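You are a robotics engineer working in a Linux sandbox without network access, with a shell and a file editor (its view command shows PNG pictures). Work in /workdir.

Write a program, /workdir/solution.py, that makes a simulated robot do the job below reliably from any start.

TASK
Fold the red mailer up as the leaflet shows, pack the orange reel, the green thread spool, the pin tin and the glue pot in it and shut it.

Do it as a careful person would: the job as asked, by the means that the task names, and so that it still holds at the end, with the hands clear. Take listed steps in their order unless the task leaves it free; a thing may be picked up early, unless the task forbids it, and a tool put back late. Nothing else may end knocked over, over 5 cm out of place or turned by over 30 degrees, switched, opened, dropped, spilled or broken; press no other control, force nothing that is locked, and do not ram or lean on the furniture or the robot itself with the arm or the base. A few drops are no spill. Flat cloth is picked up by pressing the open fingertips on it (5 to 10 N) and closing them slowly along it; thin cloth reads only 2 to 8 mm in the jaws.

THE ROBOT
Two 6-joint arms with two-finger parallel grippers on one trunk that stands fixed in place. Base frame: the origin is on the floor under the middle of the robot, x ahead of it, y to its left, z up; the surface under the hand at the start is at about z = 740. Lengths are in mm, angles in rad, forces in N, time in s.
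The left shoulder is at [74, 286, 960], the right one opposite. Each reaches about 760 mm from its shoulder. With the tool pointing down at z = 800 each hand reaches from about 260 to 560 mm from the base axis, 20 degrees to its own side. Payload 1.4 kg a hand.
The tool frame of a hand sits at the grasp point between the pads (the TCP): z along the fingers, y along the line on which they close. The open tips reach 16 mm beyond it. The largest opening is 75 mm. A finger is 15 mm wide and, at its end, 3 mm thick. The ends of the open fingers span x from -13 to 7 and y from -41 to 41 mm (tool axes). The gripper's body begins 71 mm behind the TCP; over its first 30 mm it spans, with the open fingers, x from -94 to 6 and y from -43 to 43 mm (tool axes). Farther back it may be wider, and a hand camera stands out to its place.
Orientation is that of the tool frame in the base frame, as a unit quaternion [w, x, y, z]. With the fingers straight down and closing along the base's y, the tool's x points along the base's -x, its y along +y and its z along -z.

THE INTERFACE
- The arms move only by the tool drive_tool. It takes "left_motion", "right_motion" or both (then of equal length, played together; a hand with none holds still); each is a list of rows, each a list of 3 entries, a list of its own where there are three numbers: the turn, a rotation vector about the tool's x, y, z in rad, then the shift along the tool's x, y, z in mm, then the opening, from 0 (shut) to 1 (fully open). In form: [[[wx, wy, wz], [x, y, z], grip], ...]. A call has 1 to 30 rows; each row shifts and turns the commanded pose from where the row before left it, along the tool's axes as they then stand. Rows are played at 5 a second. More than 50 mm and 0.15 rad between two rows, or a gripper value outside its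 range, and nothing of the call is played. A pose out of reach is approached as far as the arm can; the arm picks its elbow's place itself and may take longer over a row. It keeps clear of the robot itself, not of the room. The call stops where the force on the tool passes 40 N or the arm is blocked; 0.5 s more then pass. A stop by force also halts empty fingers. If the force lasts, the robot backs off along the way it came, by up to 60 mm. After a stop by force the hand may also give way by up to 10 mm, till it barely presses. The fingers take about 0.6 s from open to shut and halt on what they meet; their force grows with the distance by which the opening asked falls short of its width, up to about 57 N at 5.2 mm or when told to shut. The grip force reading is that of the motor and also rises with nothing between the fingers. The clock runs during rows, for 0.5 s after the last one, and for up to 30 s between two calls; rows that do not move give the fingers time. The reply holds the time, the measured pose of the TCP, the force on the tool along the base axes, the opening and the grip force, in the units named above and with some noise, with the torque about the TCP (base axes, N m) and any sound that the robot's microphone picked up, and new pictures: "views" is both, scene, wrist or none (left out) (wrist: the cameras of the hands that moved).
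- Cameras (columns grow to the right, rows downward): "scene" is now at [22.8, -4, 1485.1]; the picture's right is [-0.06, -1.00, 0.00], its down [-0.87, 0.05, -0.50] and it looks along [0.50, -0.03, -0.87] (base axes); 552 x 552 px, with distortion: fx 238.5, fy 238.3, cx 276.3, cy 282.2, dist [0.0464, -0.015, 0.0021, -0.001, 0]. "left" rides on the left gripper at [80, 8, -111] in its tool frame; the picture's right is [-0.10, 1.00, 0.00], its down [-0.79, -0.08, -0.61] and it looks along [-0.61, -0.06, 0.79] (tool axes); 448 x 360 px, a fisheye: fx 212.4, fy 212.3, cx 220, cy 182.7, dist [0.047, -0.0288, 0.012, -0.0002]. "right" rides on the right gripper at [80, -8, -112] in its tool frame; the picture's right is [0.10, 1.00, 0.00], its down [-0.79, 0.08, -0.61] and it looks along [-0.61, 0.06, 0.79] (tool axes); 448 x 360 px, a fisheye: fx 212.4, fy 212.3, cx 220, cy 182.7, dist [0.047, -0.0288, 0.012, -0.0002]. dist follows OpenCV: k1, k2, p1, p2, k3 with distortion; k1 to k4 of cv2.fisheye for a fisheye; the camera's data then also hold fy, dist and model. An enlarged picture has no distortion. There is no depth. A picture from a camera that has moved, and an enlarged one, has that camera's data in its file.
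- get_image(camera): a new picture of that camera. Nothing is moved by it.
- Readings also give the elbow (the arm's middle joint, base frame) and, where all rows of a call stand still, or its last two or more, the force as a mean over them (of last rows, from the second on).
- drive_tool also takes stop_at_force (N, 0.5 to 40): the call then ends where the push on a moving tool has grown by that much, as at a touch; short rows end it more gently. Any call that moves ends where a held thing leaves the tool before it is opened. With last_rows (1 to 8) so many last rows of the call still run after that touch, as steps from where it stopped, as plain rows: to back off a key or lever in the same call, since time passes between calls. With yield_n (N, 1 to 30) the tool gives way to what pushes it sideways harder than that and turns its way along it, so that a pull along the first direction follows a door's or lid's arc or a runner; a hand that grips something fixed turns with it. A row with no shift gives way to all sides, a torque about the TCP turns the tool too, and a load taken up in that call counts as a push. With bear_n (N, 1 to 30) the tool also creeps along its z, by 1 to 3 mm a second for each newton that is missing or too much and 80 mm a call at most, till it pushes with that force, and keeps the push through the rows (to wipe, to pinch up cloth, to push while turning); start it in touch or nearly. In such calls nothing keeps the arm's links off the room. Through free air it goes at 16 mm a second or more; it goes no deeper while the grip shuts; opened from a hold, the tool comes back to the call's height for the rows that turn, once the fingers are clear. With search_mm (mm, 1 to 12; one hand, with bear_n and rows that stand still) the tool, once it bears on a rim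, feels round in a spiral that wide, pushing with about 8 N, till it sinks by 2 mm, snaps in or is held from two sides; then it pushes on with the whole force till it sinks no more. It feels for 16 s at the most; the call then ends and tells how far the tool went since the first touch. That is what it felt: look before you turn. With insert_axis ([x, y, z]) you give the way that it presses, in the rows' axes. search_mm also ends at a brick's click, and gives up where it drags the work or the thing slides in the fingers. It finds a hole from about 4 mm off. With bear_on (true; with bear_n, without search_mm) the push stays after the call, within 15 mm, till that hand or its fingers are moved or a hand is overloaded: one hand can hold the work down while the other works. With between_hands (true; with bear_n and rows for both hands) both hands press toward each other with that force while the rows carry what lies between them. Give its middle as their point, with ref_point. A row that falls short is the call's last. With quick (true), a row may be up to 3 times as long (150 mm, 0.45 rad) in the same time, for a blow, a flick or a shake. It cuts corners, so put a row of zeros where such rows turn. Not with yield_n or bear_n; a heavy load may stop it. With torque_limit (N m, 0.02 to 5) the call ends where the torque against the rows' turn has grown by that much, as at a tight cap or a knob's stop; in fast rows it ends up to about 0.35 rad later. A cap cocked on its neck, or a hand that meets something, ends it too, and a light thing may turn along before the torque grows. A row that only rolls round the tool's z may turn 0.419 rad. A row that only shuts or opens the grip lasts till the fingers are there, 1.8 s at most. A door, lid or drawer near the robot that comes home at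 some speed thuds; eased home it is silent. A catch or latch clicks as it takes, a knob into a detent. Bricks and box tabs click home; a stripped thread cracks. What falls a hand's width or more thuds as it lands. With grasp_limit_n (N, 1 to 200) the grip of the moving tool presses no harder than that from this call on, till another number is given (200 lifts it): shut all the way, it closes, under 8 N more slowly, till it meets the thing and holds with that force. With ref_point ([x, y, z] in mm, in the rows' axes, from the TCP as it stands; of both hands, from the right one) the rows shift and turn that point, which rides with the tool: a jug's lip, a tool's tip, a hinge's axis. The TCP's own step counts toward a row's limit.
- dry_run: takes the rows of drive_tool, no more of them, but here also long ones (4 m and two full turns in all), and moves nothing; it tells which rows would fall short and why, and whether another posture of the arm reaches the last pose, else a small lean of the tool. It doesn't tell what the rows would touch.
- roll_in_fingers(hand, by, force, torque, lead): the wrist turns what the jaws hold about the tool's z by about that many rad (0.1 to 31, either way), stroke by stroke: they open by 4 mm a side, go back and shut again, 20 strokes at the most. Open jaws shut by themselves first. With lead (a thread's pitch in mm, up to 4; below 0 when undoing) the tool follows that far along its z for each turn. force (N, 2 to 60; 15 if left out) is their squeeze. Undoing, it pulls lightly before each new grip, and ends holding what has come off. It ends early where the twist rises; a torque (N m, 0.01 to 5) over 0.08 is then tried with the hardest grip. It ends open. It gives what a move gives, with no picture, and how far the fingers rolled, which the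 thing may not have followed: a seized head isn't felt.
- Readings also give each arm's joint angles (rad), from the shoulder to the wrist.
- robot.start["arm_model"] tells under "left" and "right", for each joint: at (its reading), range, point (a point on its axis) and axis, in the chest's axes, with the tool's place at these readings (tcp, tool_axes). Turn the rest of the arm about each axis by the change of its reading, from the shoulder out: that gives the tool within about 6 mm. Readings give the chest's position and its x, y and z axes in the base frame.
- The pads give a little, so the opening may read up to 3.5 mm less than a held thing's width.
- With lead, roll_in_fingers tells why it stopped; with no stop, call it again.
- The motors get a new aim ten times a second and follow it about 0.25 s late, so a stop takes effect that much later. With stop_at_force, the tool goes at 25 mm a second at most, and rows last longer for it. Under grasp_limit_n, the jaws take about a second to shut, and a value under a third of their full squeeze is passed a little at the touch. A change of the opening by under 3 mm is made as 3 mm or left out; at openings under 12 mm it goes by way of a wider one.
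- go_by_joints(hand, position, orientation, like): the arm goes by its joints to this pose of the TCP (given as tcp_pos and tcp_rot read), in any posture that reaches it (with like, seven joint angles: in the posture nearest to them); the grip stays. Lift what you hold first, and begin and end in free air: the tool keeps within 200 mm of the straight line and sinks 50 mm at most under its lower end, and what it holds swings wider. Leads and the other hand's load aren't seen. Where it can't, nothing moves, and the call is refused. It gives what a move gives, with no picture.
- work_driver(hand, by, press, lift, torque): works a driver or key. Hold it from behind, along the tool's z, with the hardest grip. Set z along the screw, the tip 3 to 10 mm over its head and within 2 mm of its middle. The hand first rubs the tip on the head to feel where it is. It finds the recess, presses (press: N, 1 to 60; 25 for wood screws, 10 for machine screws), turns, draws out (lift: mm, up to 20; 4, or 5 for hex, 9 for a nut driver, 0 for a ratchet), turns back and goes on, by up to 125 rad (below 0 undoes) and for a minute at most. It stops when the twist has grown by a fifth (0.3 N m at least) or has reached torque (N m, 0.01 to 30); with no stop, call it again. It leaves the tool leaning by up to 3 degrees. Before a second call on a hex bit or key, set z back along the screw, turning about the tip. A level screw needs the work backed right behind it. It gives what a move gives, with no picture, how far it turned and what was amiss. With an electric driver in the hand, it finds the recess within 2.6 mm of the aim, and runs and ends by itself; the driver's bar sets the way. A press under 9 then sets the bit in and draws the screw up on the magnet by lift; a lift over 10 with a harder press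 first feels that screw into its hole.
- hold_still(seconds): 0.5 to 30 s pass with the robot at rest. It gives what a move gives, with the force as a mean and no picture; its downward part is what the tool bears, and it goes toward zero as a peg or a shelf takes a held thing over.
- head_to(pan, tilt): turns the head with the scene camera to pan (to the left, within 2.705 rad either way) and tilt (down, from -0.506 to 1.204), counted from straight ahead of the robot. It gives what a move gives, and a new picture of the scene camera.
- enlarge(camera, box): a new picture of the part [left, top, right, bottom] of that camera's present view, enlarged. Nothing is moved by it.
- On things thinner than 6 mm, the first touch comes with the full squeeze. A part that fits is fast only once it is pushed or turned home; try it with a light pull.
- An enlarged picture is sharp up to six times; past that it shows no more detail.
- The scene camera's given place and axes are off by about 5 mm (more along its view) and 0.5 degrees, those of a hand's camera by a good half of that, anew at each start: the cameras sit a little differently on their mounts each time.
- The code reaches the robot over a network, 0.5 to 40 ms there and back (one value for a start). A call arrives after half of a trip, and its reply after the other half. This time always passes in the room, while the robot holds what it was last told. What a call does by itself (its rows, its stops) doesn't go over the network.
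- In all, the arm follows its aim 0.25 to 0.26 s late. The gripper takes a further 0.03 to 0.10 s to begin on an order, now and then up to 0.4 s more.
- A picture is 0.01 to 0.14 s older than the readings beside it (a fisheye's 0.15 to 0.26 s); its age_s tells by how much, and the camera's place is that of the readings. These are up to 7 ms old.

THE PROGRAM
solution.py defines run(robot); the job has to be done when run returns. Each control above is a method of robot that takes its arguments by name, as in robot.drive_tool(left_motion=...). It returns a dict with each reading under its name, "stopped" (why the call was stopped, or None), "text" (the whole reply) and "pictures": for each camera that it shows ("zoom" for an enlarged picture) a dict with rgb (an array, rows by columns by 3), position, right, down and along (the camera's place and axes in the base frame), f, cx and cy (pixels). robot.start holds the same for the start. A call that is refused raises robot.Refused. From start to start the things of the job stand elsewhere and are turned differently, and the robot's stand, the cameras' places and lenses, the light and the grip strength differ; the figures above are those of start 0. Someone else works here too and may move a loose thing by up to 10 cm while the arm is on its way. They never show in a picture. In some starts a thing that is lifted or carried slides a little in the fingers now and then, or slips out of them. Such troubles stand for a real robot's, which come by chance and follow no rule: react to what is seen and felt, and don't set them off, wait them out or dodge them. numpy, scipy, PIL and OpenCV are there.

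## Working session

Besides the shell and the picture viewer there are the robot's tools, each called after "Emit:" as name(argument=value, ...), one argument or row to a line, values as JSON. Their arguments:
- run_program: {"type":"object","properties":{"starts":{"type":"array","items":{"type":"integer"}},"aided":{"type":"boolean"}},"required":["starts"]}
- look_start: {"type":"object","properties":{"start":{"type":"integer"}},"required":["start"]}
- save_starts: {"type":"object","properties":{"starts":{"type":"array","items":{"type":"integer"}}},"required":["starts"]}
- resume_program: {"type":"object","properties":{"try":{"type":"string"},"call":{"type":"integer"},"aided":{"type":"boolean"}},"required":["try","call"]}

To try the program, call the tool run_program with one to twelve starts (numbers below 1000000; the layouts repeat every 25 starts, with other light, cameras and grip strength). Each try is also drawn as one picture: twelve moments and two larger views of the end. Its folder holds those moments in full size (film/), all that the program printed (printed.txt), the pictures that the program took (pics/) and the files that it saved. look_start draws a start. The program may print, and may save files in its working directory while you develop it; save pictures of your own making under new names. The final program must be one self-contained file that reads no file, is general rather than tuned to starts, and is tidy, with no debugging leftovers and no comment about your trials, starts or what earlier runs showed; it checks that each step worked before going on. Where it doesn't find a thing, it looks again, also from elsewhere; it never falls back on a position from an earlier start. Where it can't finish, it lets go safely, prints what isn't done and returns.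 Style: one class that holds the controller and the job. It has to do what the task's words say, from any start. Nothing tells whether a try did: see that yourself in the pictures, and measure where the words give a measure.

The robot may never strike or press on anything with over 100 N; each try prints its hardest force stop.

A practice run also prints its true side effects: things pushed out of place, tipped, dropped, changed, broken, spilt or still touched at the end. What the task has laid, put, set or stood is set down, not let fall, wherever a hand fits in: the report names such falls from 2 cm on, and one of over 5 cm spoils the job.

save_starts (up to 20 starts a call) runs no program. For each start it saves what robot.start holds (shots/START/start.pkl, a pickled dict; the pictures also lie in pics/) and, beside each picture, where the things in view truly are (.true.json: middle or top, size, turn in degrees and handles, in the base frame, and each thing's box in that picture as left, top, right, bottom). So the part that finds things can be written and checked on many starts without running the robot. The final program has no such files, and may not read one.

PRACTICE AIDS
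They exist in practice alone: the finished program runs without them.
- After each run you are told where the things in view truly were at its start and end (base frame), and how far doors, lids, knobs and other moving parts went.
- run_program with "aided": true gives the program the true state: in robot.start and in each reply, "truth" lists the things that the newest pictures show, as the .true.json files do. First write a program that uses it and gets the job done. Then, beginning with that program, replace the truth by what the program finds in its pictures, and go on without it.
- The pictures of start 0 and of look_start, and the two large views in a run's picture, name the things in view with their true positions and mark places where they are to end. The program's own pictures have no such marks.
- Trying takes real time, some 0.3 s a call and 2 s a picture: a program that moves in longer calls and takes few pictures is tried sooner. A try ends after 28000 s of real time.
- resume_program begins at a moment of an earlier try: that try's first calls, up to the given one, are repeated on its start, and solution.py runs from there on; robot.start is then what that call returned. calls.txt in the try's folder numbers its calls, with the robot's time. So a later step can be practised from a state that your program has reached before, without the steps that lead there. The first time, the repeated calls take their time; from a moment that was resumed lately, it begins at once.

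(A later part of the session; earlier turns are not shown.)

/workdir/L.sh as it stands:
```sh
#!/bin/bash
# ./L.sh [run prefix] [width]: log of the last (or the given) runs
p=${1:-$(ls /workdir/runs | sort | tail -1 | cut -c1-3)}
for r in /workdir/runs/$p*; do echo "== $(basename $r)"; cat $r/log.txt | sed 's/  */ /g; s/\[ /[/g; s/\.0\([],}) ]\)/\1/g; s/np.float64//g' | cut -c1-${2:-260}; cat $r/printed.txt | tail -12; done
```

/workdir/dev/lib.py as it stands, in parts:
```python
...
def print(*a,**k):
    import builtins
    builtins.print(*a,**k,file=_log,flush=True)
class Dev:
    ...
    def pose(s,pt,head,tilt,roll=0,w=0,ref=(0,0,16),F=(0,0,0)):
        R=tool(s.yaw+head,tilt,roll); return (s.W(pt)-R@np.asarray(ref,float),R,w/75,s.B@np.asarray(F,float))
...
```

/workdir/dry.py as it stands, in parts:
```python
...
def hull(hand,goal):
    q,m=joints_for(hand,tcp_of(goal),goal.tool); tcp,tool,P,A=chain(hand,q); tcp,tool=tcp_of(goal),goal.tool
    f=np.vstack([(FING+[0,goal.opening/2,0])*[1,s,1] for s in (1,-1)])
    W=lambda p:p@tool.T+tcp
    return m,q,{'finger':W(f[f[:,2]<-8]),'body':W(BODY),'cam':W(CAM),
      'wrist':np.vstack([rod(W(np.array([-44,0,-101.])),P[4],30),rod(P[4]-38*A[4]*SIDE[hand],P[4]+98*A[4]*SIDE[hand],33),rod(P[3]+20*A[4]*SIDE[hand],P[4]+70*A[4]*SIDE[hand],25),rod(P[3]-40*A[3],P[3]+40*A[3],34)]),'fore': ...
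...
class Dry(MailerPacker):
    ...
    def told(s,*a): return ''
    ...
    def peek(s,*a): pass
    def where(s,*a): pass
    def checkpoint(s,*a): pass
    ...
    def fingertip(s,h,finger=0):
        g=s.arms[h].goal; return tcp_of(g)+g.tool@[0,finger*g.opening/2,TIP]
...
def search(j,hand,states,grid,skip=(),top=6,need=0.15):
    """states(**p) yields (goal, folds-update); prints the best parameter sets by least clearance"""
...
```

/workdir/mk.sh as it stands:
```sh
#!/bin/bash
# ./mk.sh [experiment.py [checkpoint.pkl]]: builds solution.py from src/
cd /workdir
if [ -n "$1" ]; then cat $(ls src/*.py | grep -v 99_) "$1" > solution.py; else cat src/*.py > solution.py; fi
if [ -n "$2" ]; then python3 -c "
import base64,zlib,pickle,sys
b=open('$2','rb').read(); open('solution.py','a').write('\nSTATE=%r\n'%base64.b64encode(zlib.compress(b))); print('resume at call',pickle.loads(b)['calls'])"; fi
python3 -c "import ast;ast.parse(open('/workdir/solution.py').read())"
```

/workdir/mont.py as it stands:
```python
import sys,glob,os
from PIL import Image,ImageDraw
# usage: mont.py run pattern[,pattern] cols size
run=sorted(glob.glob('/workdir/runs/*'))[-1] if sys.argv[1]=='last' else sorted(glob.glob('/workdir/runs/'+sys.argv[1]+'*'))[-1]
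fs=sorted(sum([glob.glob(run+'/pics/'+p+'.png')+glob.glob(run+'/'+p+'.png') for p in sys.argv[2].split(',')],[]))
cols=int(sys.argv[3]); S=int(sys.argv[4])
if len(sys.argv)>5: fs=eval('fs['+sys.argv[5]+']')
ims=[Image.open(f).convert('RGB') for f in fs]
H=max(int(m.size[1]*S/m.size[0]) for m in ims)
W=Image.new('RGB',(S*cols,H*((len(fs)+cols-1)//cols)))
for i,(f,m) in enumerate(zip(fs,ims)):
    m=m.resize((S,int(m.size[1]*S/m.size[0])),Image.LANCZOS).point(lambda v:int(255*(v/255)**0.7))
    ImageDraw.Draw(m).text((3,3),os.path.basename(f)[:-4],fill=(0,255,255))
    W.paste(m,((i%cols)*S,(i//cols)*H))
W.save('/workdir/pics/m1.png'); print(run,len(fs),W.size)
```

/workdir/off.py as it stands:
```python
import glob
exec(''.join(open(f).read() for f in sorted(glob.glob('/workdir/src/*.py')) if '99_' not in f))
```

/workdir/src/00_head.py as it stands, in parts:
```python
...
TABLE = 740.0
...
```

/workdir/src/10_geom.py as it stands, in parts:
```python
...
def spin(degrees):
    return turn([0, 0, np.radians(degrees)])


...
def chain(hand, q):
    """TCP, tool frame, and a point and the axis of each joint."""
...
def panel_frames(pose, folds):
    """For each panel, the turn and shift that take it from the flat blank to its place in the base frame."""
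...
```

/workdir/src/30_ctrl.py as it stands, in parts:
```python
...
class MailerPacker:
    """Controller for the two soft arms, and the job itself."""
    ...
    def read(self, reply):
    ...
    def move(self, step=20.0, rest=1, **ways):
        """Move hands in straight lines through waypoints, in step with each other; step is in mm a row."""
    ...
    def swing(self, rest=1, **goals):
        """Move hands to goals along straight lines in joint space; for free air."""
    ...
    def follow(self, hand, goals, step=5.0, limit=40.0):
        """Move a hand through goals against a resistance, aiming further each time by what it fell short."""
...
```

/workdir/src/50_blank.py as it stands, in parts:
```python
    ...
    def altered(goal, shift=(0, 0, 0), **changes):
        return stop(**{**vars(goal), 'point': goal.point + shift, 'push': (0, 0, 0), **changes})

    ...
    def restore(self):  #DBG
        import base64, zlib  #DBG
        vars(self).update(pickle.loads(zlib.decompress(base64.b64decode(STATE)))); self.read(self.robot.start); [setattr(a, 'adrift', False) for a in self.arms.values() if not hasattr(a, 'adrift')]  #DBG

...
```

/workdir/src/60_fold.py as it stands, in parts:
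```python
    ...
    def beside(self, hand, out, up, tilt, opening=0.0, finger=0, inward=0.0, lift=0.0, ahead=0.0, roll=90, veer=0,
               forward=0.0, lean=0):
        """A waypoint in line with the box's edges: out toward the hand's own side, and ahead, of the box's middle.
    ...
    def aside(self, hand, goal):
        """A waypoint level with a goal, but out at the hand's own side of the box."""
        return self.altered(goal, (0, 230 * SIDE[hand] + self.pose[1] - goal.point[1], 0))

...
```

```bash
cd /workdir; cat > t.py <<'E'
exec(open('dry.py').read())
j=Dry([410,0,-90],front=91,back=89,flap=24,ear=88,outer=90,top=90,inner=90,wing=78)
def pt(lid,flap,r):
    ax,o=panel_frames([0,0,0],{**j.folds,'lid':lid,'flap':flap})['flap']; return (ax@[0,225.2+r,0]+o-[0,0,TABLE])[1:]
sk=[('finger','flap')]
def st(tilt,veer,roll,out):
    for l in (10,40,62,70):
        y,z=pt(l,108,34); yield j.beside('right',out,z,tilt,roll=roll,veer=veer,ahead=y-3),{'flap':108,'lid':l}
search(j,'right',st,dict(tilt=(30,45,60),veer=(60,75,90),roll=(-90,),out=(0,)),skip=sk+[('finger','front')],top=12,need=0.0)
def st(tilt,veer,roll,out):
    yield j.beside('right',out,60,tilt,roll=roll,veer=veer,ahead=-35),{'flap':90,'lid':90}
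search(j,'right',st,dict(tilt=(20,30,45),veer=(75,90),roll=(-90,),out=(0,)),skip=[('finger','lid')],top=12,need=0.0)
E
python3 t.py
```

```text
(24.7, 0.32, 'finger/lid@3', {'tilt': 60, 'veer': 90, 'roll': -90, 'out': 0})
(23.1, 0.44, 'finger/lid@3', {'tilt': 60, 'veer': 75, 'roll': -90, 'out': 0})
(20.7, 0.53, 'finger/lid@3', {'tilt': 60, 'veer': 60, 'roll': -90, 'out': 0})
(17.1, 0.42, 'finger/lid@3', {'tilt': 45, 'veer': 90, 'roll': -90, 'out': 0})
(15.7, 0.54, 'finger/lid@3', {'tilt': 45, 'veer': 75, 'roll': -90, 'out': 0})
(13.8, 0.68, 'finger/lid@3', {'tilt': 45, 'veer': 60, 'roll': -90, 'out': 0})
(9.4, 0.55, 'finger/lid@3', {'tilt': 30, 'veer': 90, 'roll': -90, 'out': 0})
(8.3, 0.67, 'finger/lid@3', {'tilt': 30, 'veer': 75, 'roll': -90, 'out': 0})
(7.1, 0.78, 'finger/lid@3', {'tilt': 30, 'veer': 60, 'roll': -90, 'out': 0})
(18.7, 0.73, 'finger/flap@0', {'tilt': 20, 'veer': 90, 'roll': -90, 'out': 0})
(18.5, 0.84, 'finger/flap@0', {'tilt': 20, 'veer': 75, 'roll': -90, 'out': 0})
(15.7, 0.63, 'finger/flap@0', {'tilt': 30, 'veer': 90, 'roll': -90, 'out': 0})
(15.1, 0.75, 'finger/flap@0', {'tilt': 30, 'veer': 75, 'roll': -90, 'out': 0})
(11.7, 0.5, 'finger/flap@0', {'tilt': 45, 'veer': 90, 'roll': -90, 'out': 0})
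(10.7, 0.62, 'finger/flap@0', {'tilt': 45, 'veer': 75, 'roll': -90, 'out': 0})
```

```bash
cd /workdir; cat > src/80_shut.py <<'E'

    # ---------------------------------------------------------------- shutting

    def on_flap(self, lid, flap, radius, tilt, squeeze=0.0, drive=0.0, beyond=0.0):
        """A waypoint on the flap's outer face, pushing toward the lid's hinge (squeeze) and round it (drive)."""
        axes, origin = panel_frames([0, 0, 0], {**self.folds, 'lid': lid, 'flap': flap})['flap']
        _, ahead, up = axes @ [0, 225.2 + radius, -2.5] + origin - [0, 0, TABLE]
        cos, sin = np.array([56.5 - ahead, 61 - up]) / np.hypot(56.5 - ahead, 61 - up)
        return self.beside('right', 0, up, tilt, ahead=ahead + beyond, roll=-90, veer=90,
                           forward=squeeze * cos + drive * sin, lift=squeeze * sin - drive * cos)

    def shut(self):
        """Fold the flap and swing the lid down with one fingertip on the flap, while the other hand backs the box."""
        def backstop(out=0, ahead=65, force=0.0):
            return self.beside('left', out, 40, 57, ahead=ahead, veer=-10, forward=-force)

        self.swing(rest=0, left=self.altered(backstop(200, 100), (0, 0, 30)))
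        self.move(rest=0, left=backstop(0, 85))
        self.follow('left', [backstop(0, 72), backstop(0, 67), backstop()])
        self.where('left', 'stop' + self.told())  #DBG
        lid, flap = self.folds['lid'], self.folds['flap']
        start = self.on_flap(lid, flap, 52.8, 60, beyond=16)
        self.swing(rest=0, right=self.aside('right', self.altered(start, (0, 0, 40))))
        self.move(rest=0, right=self.altered(start, (0, 0, 40)))
        self.follow('right', [self.altered(start, (0, 0, 14)), self.altered(start, (0, 0, 8))])
        self.peek()  #DBG
        self.follow('right', [self.on_flap(lid, angle, 52.8, 60, squeeze, 0.5, 16) for angle, squeeze in
                              ((flap + 4, 2), (42, 5), (55, 6), (70, 6), (85, 6))])
        self.peek()  #DBG
        self.checkpoint('flap')  #DBG
        lead = np.zeros(3)
        for lid, flap, tilt in ((5, 100, 55), (12, 110, 50), (24, 110, 45), (36, 110, 45), (46, 110, 45), (54, 110, 45), (60, 110, 45), (66, 109, 45), (71, 106, 45)):
            goal = self.on_flap(lid, flap, 36, tilt, 5.5, min(2.2, 1 + lid / 10))
            force = max(0, (spin(self.pose[2]).T @ goal.push)[1] - 1)
            self.move(5, right=self.altered(goal, lead, push=goal.push), left=backstop(force=force))
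            lead = lead + 0.5 * (goal.point - self.fingertip('right'))
            self.where('right', f'{lid} {flap}' + self.told()); self.where('left')  #DBG
        self.peek()  #DBG
        self.checkpoint('tucked')  #DBG
        self.move(4, right=self.altered(goal), left=backstop())
        self.move(8, right=self.altered(goal, (-25, 0, 15)), left=backstop(0, 80))
        self.peek()  #DBG
E
cat > ex/p1.py <<'E'

def run(robot):
    j=MailerPacker(robot); j.restore()
    try:
        j.mute=('ear','wall'); j.verbose=1; j.shut(); j.checkpoint('shut')
    except Setback as e: j.peek()
E
./mk.sh ex/p1.py runs/052_start24/ck_wings.pkl; cat > t.py <<'E'
exec(open('dry.py').read())
j=Dry([410,0,-90],front=91,back=89,flap=24,ear=88,outer=90,top=90,inner=90,wing=78); j.skip=('floor','flap')
j.shut()
E
python3 t.py
```

```text
resume at call 449
shut 1102 swing {'lm': '-0.30(j4)'} {}
shut 1103 move {'lm': '-0.21(j4)'} {}
shut 1104 move  {l.finger/back: 4, l.finger/lid: 4}
shut 1104 move  {l.finger/back: 2, l.finger/lid: 2, l.body/lid: 8, l.cam/wing-: 8}
shut 1120 move  {l.finger/back: 2, l.finger/lid: 2, l.body/lid: 8, l.cam/wing-: 8}
shut 1120 move  {l.finger/back: 2, l.finger/lid: 2, l.body/lid: 8, l.cam/wing-: 8}
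shut 1120 move  {l.finger/back: 2, l.finger/lid: 2, l.body/lid: 8, l.cam/wing-: 8}
shut 1120 move  {l.finger/back: 2, l.finger/lid: 2, l.body/lid: 8, l.cam/wing-: 8}
shut 1120 move  {l.finger/back: 2, l.finger/lid: 2, l.body/lid: 8, l.cam/wing-: 8}
shut 1120 move  {l.finger/back: 2, l.finger/lid: 2, l.body/lid: 8, l.cam/wing-: 8}
shut 1120 move  {l.finger/back: 2, l.finger/lid: 2, l.body/lid: 8, l.cam/wing-: 8}
shut 1120 move  {l.finger/back: 2, l.finger/lid: 2, l.body/lid: 8, l.cam/wing-: 8}
shut 1120 move  {l.finger/back: 2, l.finger/lid: 2, l.body/lid: 8, l.cam/wing-: 8}
shut 1125 move  {l.finger/back: 2, l.finger/lid: 2, l.body/lid: 8, l.cam/wing-: 8}
shut 1126 move  {l.finger/back: 6, l.finger/lid: 6}
```

Emit:
resume_program(
  try="052_start24",
  call=449,
  aided=true,
)

```text
start 24: the program ran to its end; ended at 890 s after 12 calls; force stops 0; side effects: kit box back is still touched; picture: runs/053_start24/film.png
truly, at the start (base frame, mm): red mailer middle [441.0, -41.0, 741.0], turned -75.0 degrees; orange reel middle [335.0, 239.0, 748.0], turned -17.0 degrees; red mailer inside top [445.0, -40.0, 743.0], turned -75.0 degrees; green thread spool middle [521.0, 208.0, 753.0], turned -32.0 degrees; pin tin middle [342.0, -353.0, 748.0], turned -68.0 degrees; glue pot middle [505.0, -315.0, 753.0], turned -179.0 degrees; red mailer left inner wall middle [391.0, 140.0, 741.0], turned to 0.0 degrees (shut 90.0, open 0.0); leaflet middle [750.0, 379.0, 873.0], turned -99.0 degrees; red mailer right front ear middle [390.0, -174.0, 741.0], turned to -0.0 degrees (shut 90.0, open 0.0); red mailer left wall top middle [400.0, 109.0, 741.0], turned to 0.0 degrees (shut 90.0, open 0.0); red mailer right inner wall middle [491.0,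 -223.0, 741.0], turned to 0.0 degrees (shut 90.0, open 0.0)
truly, at the end (base frame, mm): red mailer middle [410.0, -2.0, 741.0], turned -90.0 degrees; orange reel middle [326.0, 247.0, 748.0], turned -13.0 degrees; red mailer inside top [414.0, -2.0, 743.0], turned -90.0 degrees; green thread spool middle [519.0, 210.0, 753.0], turned -49.0 degrees; red mailer back wall middle [467.0, -2.0, 771.0], turned to 89.3 degrees (shut 90.0, open 0.0); red mailer tuck flap middle [462.0, -2.0, 934.0], turned to 23.4 degrees (shut 90.0, open 0.0); red mailer lid middle [469.0, -2.0, 855.0], turned to -1.6 degrees (shut 90.0, open 0.0); red mailer left inner wall middle [409.0, 84.0, 771.0], turned to 86.5 degrees (shut 90.0, open 0.0); red mailer left wall top middle [409.0, 88.0, 800.0], turned to 92.8 degrees (shut 90.0, open 0.0); red mailer left lid wing middle [448.0, 85.0, 857.0], turned to 78.0 degrees (shut 90.0, open 0.0); red mailer left outer wall middle [409.0, 91.0, 771.0], turned to 89.5 degrees (shut 90.0, open 0.0); red mailer right inner wall middle [411.0, -89.0, 771.0], turned to 87.3 degrees (shut 90.0, open 0.0); red mailer right wall top middle [411.0, -92.0, 800.0], turned to 92.0 degrees (shut 90.0, open 0.0); red mailer right lid wing middle [449.0, -89.0, 857.0], turned to 76.9 degrees (shut 90.0, open 0.0); red mailer front wall middle [354.0, -3.0, 771.0], turned to 90.2 degrees (shut 90.0, open 0.0); red mailer right outer wall middle [411.0, -96.0, 771.0], turned to 89.5 degrees (shut 90.0, open 0.0)
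truly, parts that move: red mailer left inner wall turns from 90 (shut) to 0 (open) degrees: 0 at the start, 0 to 86.5 on the way, 86.5 at the end; red mailer right front ear turns from 90 (shut) to 0 (open) degrees: -0 at the start, -0 to -0 on the way, -0 at the end; red mailer left wall top turns from 90 (shut) to 0 (open) degrees: 0 at the start, 0 to 92.9 on the way, 92.8 at the end; red mailer right inner wall turns from 90 (shut) to 0 (open) degrees: 0 at the start, 0 to 87.3 on the way, 87.3 at the end; red mailer left outer wall turns from 90 (shut) to 0 (open) degrees: 89.5 at the start, 89.5 to 89.5 on the way, 89.5 at the end; red mailer left lid wing turns from 90 (shut) to 0 (open) degrees: 0.1 at the start, 0.1 to 149.7 on the way, 78 at the end; red mailer front wall turns from 90 (shut) to 0 (open) degrees: 90.3 at the start, 90.2 to 90.3 on the way, 90.2 at the end; red mailer lid turns from 90 (shut) to 0 (open) degrees: -0.1 at the start, -4.8 to 3.2 on the way, -1.6 at the end
```

```bash
cd /workdir; ./L.sh "" 180; python3 mont.py last '*_zoom' 4 400 '-4:'
```

```text
== 053_start24
#449 !! margin ['left'] -0.41
#450 !! margin ['left'] -0.32
#452 follow [-2.7 0. 1.2] lead [0. 0. 0.] | true [410, -2] -90 t0 li=-2 leliw=78 rliw=77
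#453 follow [-1.2 -0.2 -1.3] lead [1.4 -0. -0.6] | true [410, -2] -90 t0 li=-2 leliw=78 rliw=77
#454 follow [-0.3 -0.4 -1.7] lead [2. 0.1 0.1] | true [410, -2] -90 t0 li=-2 leliw=78 rliw=77
#454 stop| true [410, -2] -90 t0 li=-2 leliw=78 rliw=77 l [-0.3 64.6 38.3] e [-2.3 -0.5 -1.8] F [0.3 13.4 -3.8] w 0.0
#457 follow [0.1 -1.6 1.7] lead [0. 0. 0.] | true [410, -2] -90 t0 tfl=23 li=-2 leliw=78 rliw=77
#458 follow [-0.6 -1. 4.4] lead [-0. 0.8 -0.9] | true [410, -2] -90 t0 tfl=23 li=-2 leliw=78 rliw=77
#459 | true [410, -2] -90 t0 tfl=23 li=-2 leliw=78 rliw=77
#460 !! right hand out of reach, approached as far as the arm can: row 1 (row 1: the arm would meet the other arm; short by 11 mm and 0.017 rad)
#461 | true [410, -2] -90 t0 tfl=23 li=-2 leliw=78 rliw=77
/workdir/runs/053_start24 3 (1600, 400)
```

View /workdir/pics/m1.png

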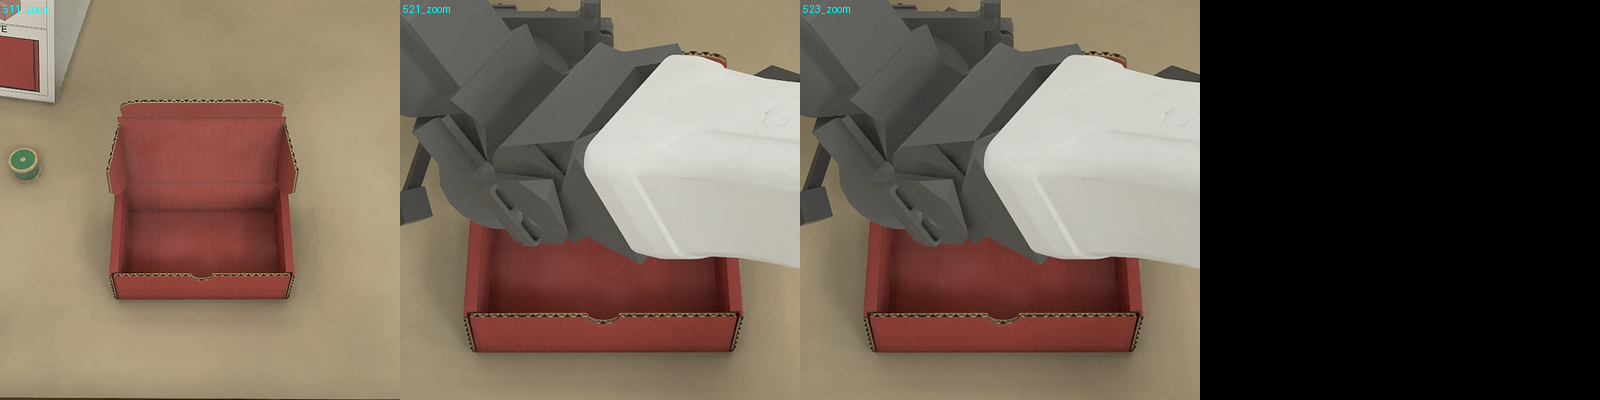

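```bash
cd /workdir; cat > t.py <<'E'
exec(open('dry.py').read())
j=Dry([410,0,-90],front=91,back=89,flap=24,ear=88,outer=90,top=90,inner=90,wing=78)
def rep(L,R):
    out=[]
    for h,g in (('left',L),('right',R)):
        m,q,p=hull(h,g); out.append(p); print(h,round(m,2),q,[np.round(x) for x in chain(h,q)[2][2:5]])
    print({(a,b):round(cKDTree(out[0][a]).query(out[1][b])[0].min()) for a in ('fore','wrist','body') for b in ('wrist','body','fore')})
L=j.beside('left', 0, 40, 57, ahead=65, veer=-10)
rep(L,j.beside('right',0,222,60,roll=-90,veer=90,ahead=56))
rep(L,j.beside('right',0,222,60,roll=-90,veer=62,ahead=56))
rep(L,j.beside('right',0,222,60,roll=90,veer=70,ahead=56))
E
python3 t.py; ls runs/053_start24/film
```

```text
left 0.52 [0.3 1.2 1.1 0.7 0.6 0.3] [array([ 312.,  218., 1058.]), array([530., 148., 952.]), array([545., 143., 879.])]
right 0.76 [ 0.9  0.5  1.7  0.2  2.3 -1. ] [array([ 140., -189., 1197.]), array([ 277.,    1., 1105.]), array([ 308.,   44., 1053.])]
{('fore', 'wrist'): 67, ('fore', 'body'): 57, ('fore', 'fore'): 175, ('wrist', 'wrist'): 142, ('wrist', 'body'): 107, ('wrist', 'fore'): 266, ('body', 'wrist'): 177, ('body', 'body'): 143, ('body', 'fore'): 293}
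left 0.52 [0.3 1.2 1.1 0.7 0.6 0.3] [array([ 312.,  218., 1058.]), array([530., 148., 952.]), array([545., 143., 879.])]
right 0.66 [ 0.8  0.2  2.1 -0.2  1.9 -1.4] [array([ 114., -242., 1217.]), array([ 263.,  -82., 1092.]), array([ 306.,  -35., 1053.])]
{('fore', 'wrist'): 144, ('fore', 'body'): 102, ('fore', 'fore'): 249, ('wrist', 'wrist'): 184, ('wrist', 'body'): 150, ('wrist', 'fore'): 322, ('body', 'wrist'): 199, ('body', 'body'): 167, ('body', 'fore'): 331}
left 0.52 [0.3 1.2 1.1 0.7 0.6 0.3] [array([ 312.,  218., 1058.]), array([530., 148., 952.]), array([545., 143., 879.])]
right 0.34 [ 0.6  0.2  2.2 -0.2  1.8  1.7] [array([ 109., -263., 1221.]), array([ 282., -133., 1091.]), array([ 333.,  -95., 1053.])]
{('fore', 'wrist'): 199, ('fore', 'body'): 161, ('fore', 'fore'): 290, ('wrist', 'wrist'): 207, ('wrist', 'body'): 167, ('wrist', 'fore'): 340, ('body', 'wrist'): 208, ('body', 'body'): 167, ('body', 'fore'): 347}
00_764s.png
01_764s.png
02_806s.png
03_806s.png
04_806s.png
05_806s.png
06_849s.png
07_849s.png
08_849s.png
09_849s.png
10_890s.png
11_890s.png
```

View /workdir/runs/053_start24/film.png

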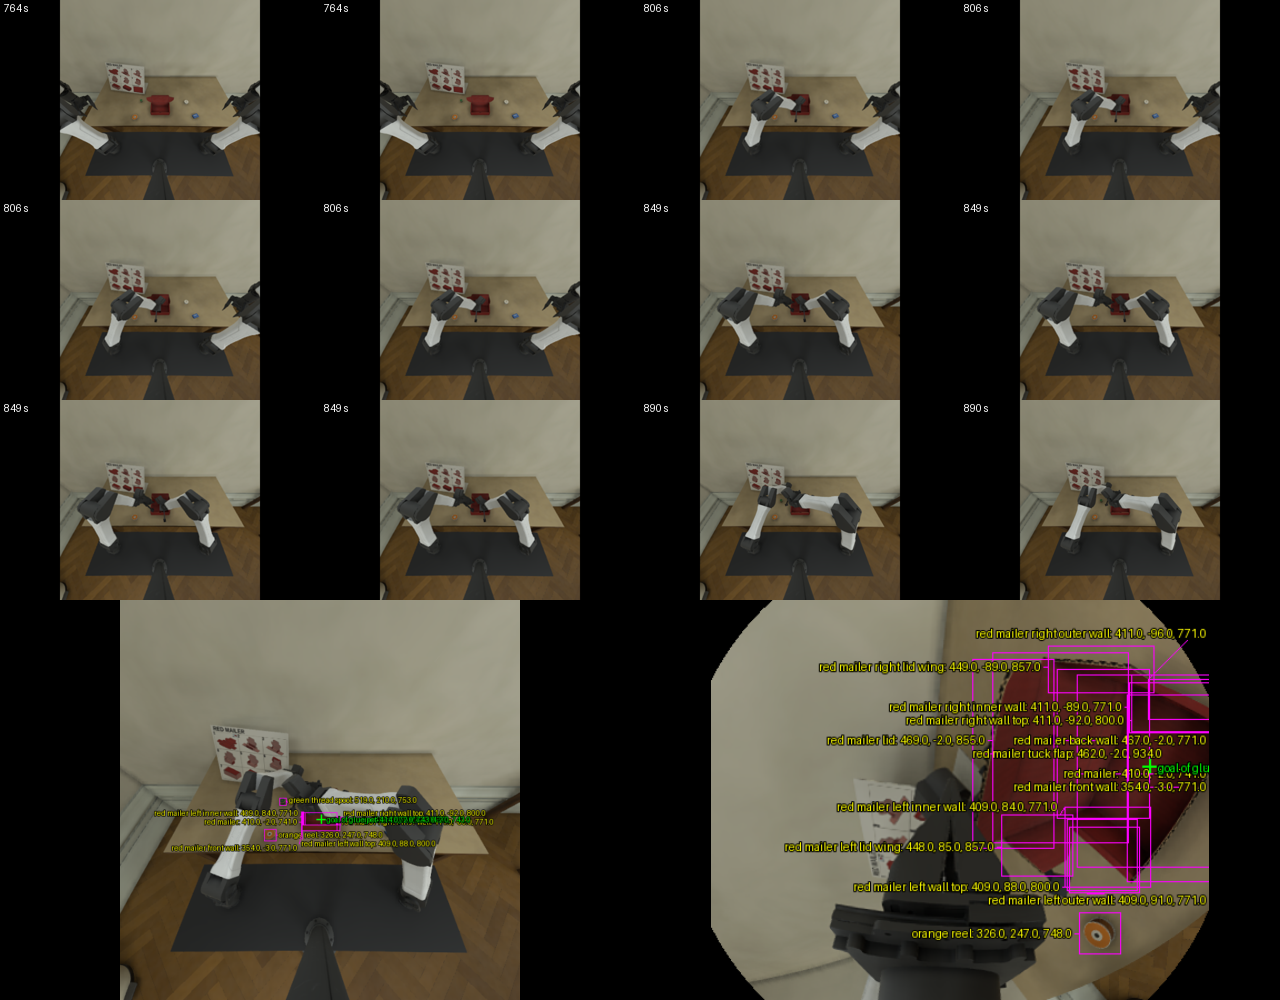

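```bash
cd /workdir && ls && wc -l src/* && cat mk.sh L.sh && cat ex/p1.py
```

```text
L.sh
dev
dry.py
ex
geo.py
mk.sh
mont.py
off.py
pics
runs
shots
solution.py
src
start0
t.py
t2.py
   39 src/00_head.py
   37 src/05_box.py
  124 src/10_geom.py
  171 src/20_vis.py
  193 src/30_ctrl.py
  163 src/40_see.py
   92 src/50_blank.py
  266 src/60_fold.py
   42 src/80_shut.py
 1127 total
#!/bin/bash
# ./mk.sh [experiment.py [checkpoint.pkl]]: builds solution.py from src/
cd /workdir
if [ -n "$1" ]; then cat $(ls src/*.py | grep -v 99_) "$1" > solution.py; else cat src/*.py > solution.py; fi
if [ -n "$2" ]; then python3 -c "
import base64,zlib,pickle,sys
b=open('$2','rb').read(); open('solution.py','a').write('\nSTATE=%r\n'%base64.b64encode(zlib.compress(b))); print('resume at call',pickle.loads(b)['calls'])"; fi
python3 -c "import ast;ast.parse(open('/workdir/solution.py').read())"
#!/bin/bash
# ./L.sh [run prefix] [width]: log of the last (or the given) runs
p=${1:-$(ls /workdir/runs | sort | tail -1 | cut -c1-3)}
for r in /workdir/runs/$p*; do echo "== $(basename $r)"; cat $r/log.txt | sed 's/  */ /g; s/\[ /[/g; s/\.0\([],}) ]\)/\1/g; s/np.float64//g' | cut -c1-${2:-260}; cat $r/printed.txt | tail -12; done

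def run(robot):
    j=MailerPacker(robot); j.restore()
    try:
        j.mute=('ear','wall'); j.verbose=1; j.shut(); j.checkpoint('shut')
    except Setback as e: j.peek()
```

```bash
cd /workdir && cat src/00_head.py src/05_box.py src/10_geom.py
```

```text
"""Fold the red mailer, pack the four things in it and shut it.

Lengths are in mm, forces in N and angles in degrees, but for joint angles (rad).
The box frame lies on the table under the middle of the mailer's floor: y points to the lid, z up.
"""
import re
from itertools import takewhile
from types import SimpleNamespace

import cv2
import numpy as np
from scipy.optimize import least_squares
from scipy.spatial.transform import Rotation
import pickle, json  #DBG
np.set_printoptions(precision=1, suppress=True, linewidth=200)  #DBG

TABLE = 740.0
HANDS = ('left', 'right')
SIDE = {'left': 1, 'right': -1}
OTHER = {'left': 'right', 'right': 'left'}
TIP = 16.0
OPEN = 75.0

# The arm: joint ranges, and how its soft joints differ from their commands and their readings.
JOINT_MIN = np.array([-2.583, -1.536, 0.035, -1.536, 0.035, -2.059])
JOINT_MAX = np.array([3.019, 2.059, 3.054, 1.536, 3.107, 2.059])
STIFFNESS = np.array([80.0, 80.0, 80.0, 10.0, 10.0, 10.0])
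FRICTION = np.array([4.5, 5.0, 16.0, 21.0, 17.5, 13.5]) / 1000
LOAD_FRICTION = np.array([0.0, 2.3, 0.0, 0.0, 0.0, 0.0]) / 1000
DROOP = np.array([0.0, 3.0, 4.0, -1.0, 0.0, 0.0]) / 1000
BACKLASH = np.radians([0.16, 0.1, 0.05, 0.2, 0.2, 0.23])
FLEX = np.radians([0.0, 0.04, 0.07, 0.05, 0.0, 0.0])
# How far off each calibrated figure may be: joint zeros, the arm's seat (shift, turn), the camera's mount (shift, turn).
ARM_SPREAD = np.r_[np.radians([0.6, 0.8, 0.6, 3, 2.5, 2.5]), [3] * 3, [0.006] * 3, [4] * 3, [0.005] * 3]
NEUTRAL = np.array([0.0, 0.6, 1.5, 1.04, 1.57, 0.0])
CAMERA = np.array([80.0, 0.0, -111.0])
TRUNK_CORNER = np.array([185.0, 0.0, 875.0])
APEX = np.array([5.0, 39.4, TIP])

CARD = 3.0


def mirrored(half):
    return half + [(-x, y) for x, y in half[::-1] if x]


def blank_panels():
    """The panels of the flat blank, each with its parent, the foot of its hinge and its outline."""
    flap = [(76.5, 225.2), (76.5, 260), (74.1, 269), (67.5, 275.6), (58.5, 278)]
    panels = {'floor': (None, None, mirrored([(93.3, -56.5), (93.3, 56.5)])),
              'front': ('floor', (0, -56.5), mirrored([(0, -104), (7.8, -107), (11, -115), (90, -115), (90, -56.5)])),
              'back': ('floor', (0, 56.5), mirrored([(90, 56.5), (90, 115.8)])),
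              'lid': ('back', (0, 115.8), mirrored([(82, 115.8), (82, 225.2)])),
              'flap': ('lid', (0, 225.2), mirrored(flap))}
    ear = [(90, 59), (140, 59), (142.5, 62.5), (142.5, 97), (118, 111.5), (90, 113)]
    wing = [(82, 116), (100, 124), (116, 140), (126, 156), (132, 167), (132, 201), (82, 219)]
    for side in (1, -1):
        for name, parent, hinge, outline in (
                ('front ear', 'front', 89.9, [(x, -y) for x, y in ear[::-1]]),
                ('back ear', 'back', 89.9, ear),
                ('wing', 'lid', 82, wing),
                ('outer', 'floor', 93.3, [(93.3, -57.7), (152.2, -57.7), (152.2, 57.7), (93.3, 57.7)]),
                ('top', ('outer', side), 152.2, [(152.2, -54), (159, -54), (159, 54), (152.2, 54)]),
                ('inner', ('top', side), 159, [(159, -53.7), (217, -51), (217, 51), (159, 53.7)])):
            panels[name, side] = parent, (side * hinge, 0), [(side * x, y) for x, y in outline[::side]]
    return {name: (parent, hinge, np.array(outline, float)) for name, (parent, hinge, outline) in panels.items()}


PANELS = blank_panels()
FLAT = {name: 0.0 for name in PANELS if name != 'floor'}
EARS = [(ear, side) for ear in ('front ear', 'back ear') for side in (1, -1)]

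# Places (x, y toward the hand's side, height) and leans (heading toward that side, tilt) to calibrate from.
VIEWPOINTS = [(360, 200, 150, 0, 0), (400, 240, 90, -90, 18), (330, 150, 100, -40, 30), (440, 130, 90, 0, 22),
              (300, 70, 110, -90, 5), (390, 110, 80, -90, 38), (290, 240, 90, 20, 12), (380, 60, 130, -50, 15)]


def turn(vector):
    """Rotation matrix of a rotation vector (rad)."""
    return cv2.Rodrigues(np.asarray(vector, float))[0]


def spin(degrees):
    return turn([0, 0, np.radians(degrees)])


def between(first, second):
    """Rotation vector that takes one frame to another, in the first one's axes."""
    return Rotation.from_matrix(first.T @ second).as_rotvec()


def wrap(degrees):
    return (degrees + 180) % 360 - 180


def pointing(heading, tilt, roll=0.0):
    """Tool frame whose fingers point down, lean by tilt toward heading and are rolled about themselves."""
    return spin(heading) @ turn([0, -np.radians(tilt), 0]) @ np.diag([-1.0, 1.0, -1.0]) @ spin(roll)


def chain(hand, q):
    """TCP, tool frame, and a point and the axis of each joint."""
    side = SIDE[hand]
    frame = turn([0, 0, -side * q[0]])
    across = frame[:, 1]
    points = [np.array([60.0, 300.0 * side, 960.0])]
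    points.append(points[0] + 20 * frame[:, 0])
    for pitch, link in ((q[1], [0, 0, 264]), (q[2] - np.pi / 2, [245, 0, 60]), (q[3], [74, 0, 0])):
        frame = frame @ turn([0, pitch, 0])
        points.append(points[-1] + frame @ link)
    points.append(points[-1])
    swing = side * frame[:, 2]
    frame = frame @ turn([0, 0, side * (q[4] - np.pi / 2)]) @ turn([-side * q[5], 0, 0])
    tool = np.column_stack([-frame[:, 2], frame[:, 1], frame[:, 0]])
    axes = np.array([[0, 0, -side], across, across, across, swing, -side * tool[:, 2]])
    return points[-1] + tool @ [44, 0, 166.3], tool, np.array(points), axes


def joints_for(hand, tcp, tool):
    """Joint angles for a tool pose, and by how much (rad) they keep within their ranges."""
    side = SIDE[hand]
    wrist = tcp - tool @ [44, 0, 166.3] - [60, 300 * side, 960]
    azimuth = np.arctan2(wrist[1], wrist[0])
    local = turn([0, 0, -azimuth]) @ tool
    pitch = np.arctan2(-local[2, 2], local[0, 2])
    swing = np.arcsin(np.clip(local[1, 2], -1, 1))
    across = (turn([0, pitch, 0]) @ turn([0, 0, swing])).T @ local[:, 1]
    out = np.hypot(wrist[0], wrist[1]) - 20 - 74 * np.cos(pitch)
    up = wrist[2] + 74 * np.sin(pitch)
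    upper, fore, span = 264.0, np.hypot(245, 60), np.hypot(out, up)
    cosine = (span ** 2 - upper ** 2 - fore ** 2) / (2 * upper * fore)
    bend = np.arccos(np.clip(cosine, -1, 1))
    shoulder = np.arctan2(out, up) - np.arctan2(fore * np.sin(bend), upper + fore * np.cos(bend))
    elbow = bend + np.arctan2(60, 245)
    q = np.array([-side * azimuth, shoulder, elbow, pitch - shoulder - elbow + np.pi / 2,
                  np.pi / 2 + side * swing, -side * np.arctan2(across[2], across[1])])
    off_trunk = (tcp + tool @ CAMERA - TRUNK_CORNER)[[0, 2]].max()
    margin = min((q - JOINT_MIN).min(), (JOINT_MAX - q).min(), 2 * (0.95 - cosine), off_trunk / 200)
    return np.clip(q, JOINT_MIN + 0.01, JOINT_MAX - 0.01), margin


def torques(hand, q, push=np.zeros(3)):
    """Joint torques (N m) of the arm's own weight, and of a push of the fingertips."""
    tcp, tool, points, axes = chain(hand, q)
    masses = (((points[1] + points[2]) / 2, 1.4, 2), ((points[2] + points[3]) / 2, 1.0, 3),
              (points[4], 0.85, 4), (tcp + tool @ [-44, 0, -90], 0.7, 6))
    weight = np.zeros(6)
    for centre, mass, carriers in masses:
        weight[:carriers] += (np.cross(centre - points, [0, 0, -9.81 * mass]) * axes).sum(1)[:carriers]
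    return weight / 1000, (np.cross(tcp + TIP * tool[:, 2] - points, push) * axes).sum(1) / 1000


def arm_model(hand, figures):
    """How an arm truly differs from its readings. The readings are about right at the neutral posture."""
    seat, shoulder = turn(figures[9:12]), np.array([60.0, 300.0 * SIDE[hand], 960.0])
    neutral = seat @ (chain(hand, NEUTRAL + figures[:6] + FLEX * torques(hand, NEUTRAL)[0])[0] - shoulder)
    return SimpleNamespace(zero=figures[:6], seat=seat, mount_shift=figures[12:15], mount_turn=turn(figures[15:]),
                           shift=chain(hand, NEUTRAL)[0] + figures[6:9] - neutral - seat @ shoulder)


def true_pose(hand, model, q, way, weight):
    """TCP and tool frame for read joint angles, after the joints last moved the given way."""
    tcp, tool = chain(hand, q + model.zero + FLEX * weight - BACKLASH * way)[:2]
    return model.seat @ tcp + model.shift, model.seat @ tool


def on_hand(view, pose, model):
    """A hand camera's view, with the camera where it truly sits in the tool frame."""
    tcp, tool = pose
    return placed(view, tool.T @ (view.place - tcp) + model.mount_shift, model.mount_turn @ tool.T @ view.axes)


def stop(point, tool, opening=OPEN, push=(0, 0, 0), finger=0):
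    """A waypoint: the place of the tips' middle (finger 0) or of the inner edge of one tip (+1, -1)."""
    return SimpleNamespace(point=np.asarray(point, float), tool=tool, opening=float(opening),
                           push=np.asarray(push, float), finger=finger)


def tcp_of(goal):
    return goal.point - goal.tool @ [0, goal.finger * goal.opening / 2, TIP]


def blend(first, second, share):
    start = tcp_of(first) + first.tool @ [0, second.finger * first.opening / 2, TIP]
    return stop(start + share * (second.point - start), first.tool @ turn(share * between(first.tool, second.tool)),
                first.opening + share * (second.opening - first.opening),
                first.push + share * (second.push - first.push), second.finger)


def panel_frames(pose, folds):
    """For each panel, the turn and shift that take it from the flat blank to its place in the base frame."""
    frames = {'floor': (spin(pose[2]), np.array([pose[0], pose[1], TABLE]))}
    for name, (parent, hinge, _) in PANELS.items():
        if parent:
            fold = turn(np.radians(folds[name]) * np.sign([hinge[1], -hinge[0], 0]))
            axes, origin = frames[parent]
            pivot = np.array([*hinge, CARD / 2])
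            frames[name] = axes @ fold, origin + axes @ (pivot - fold @ pivot)
    return frames
```

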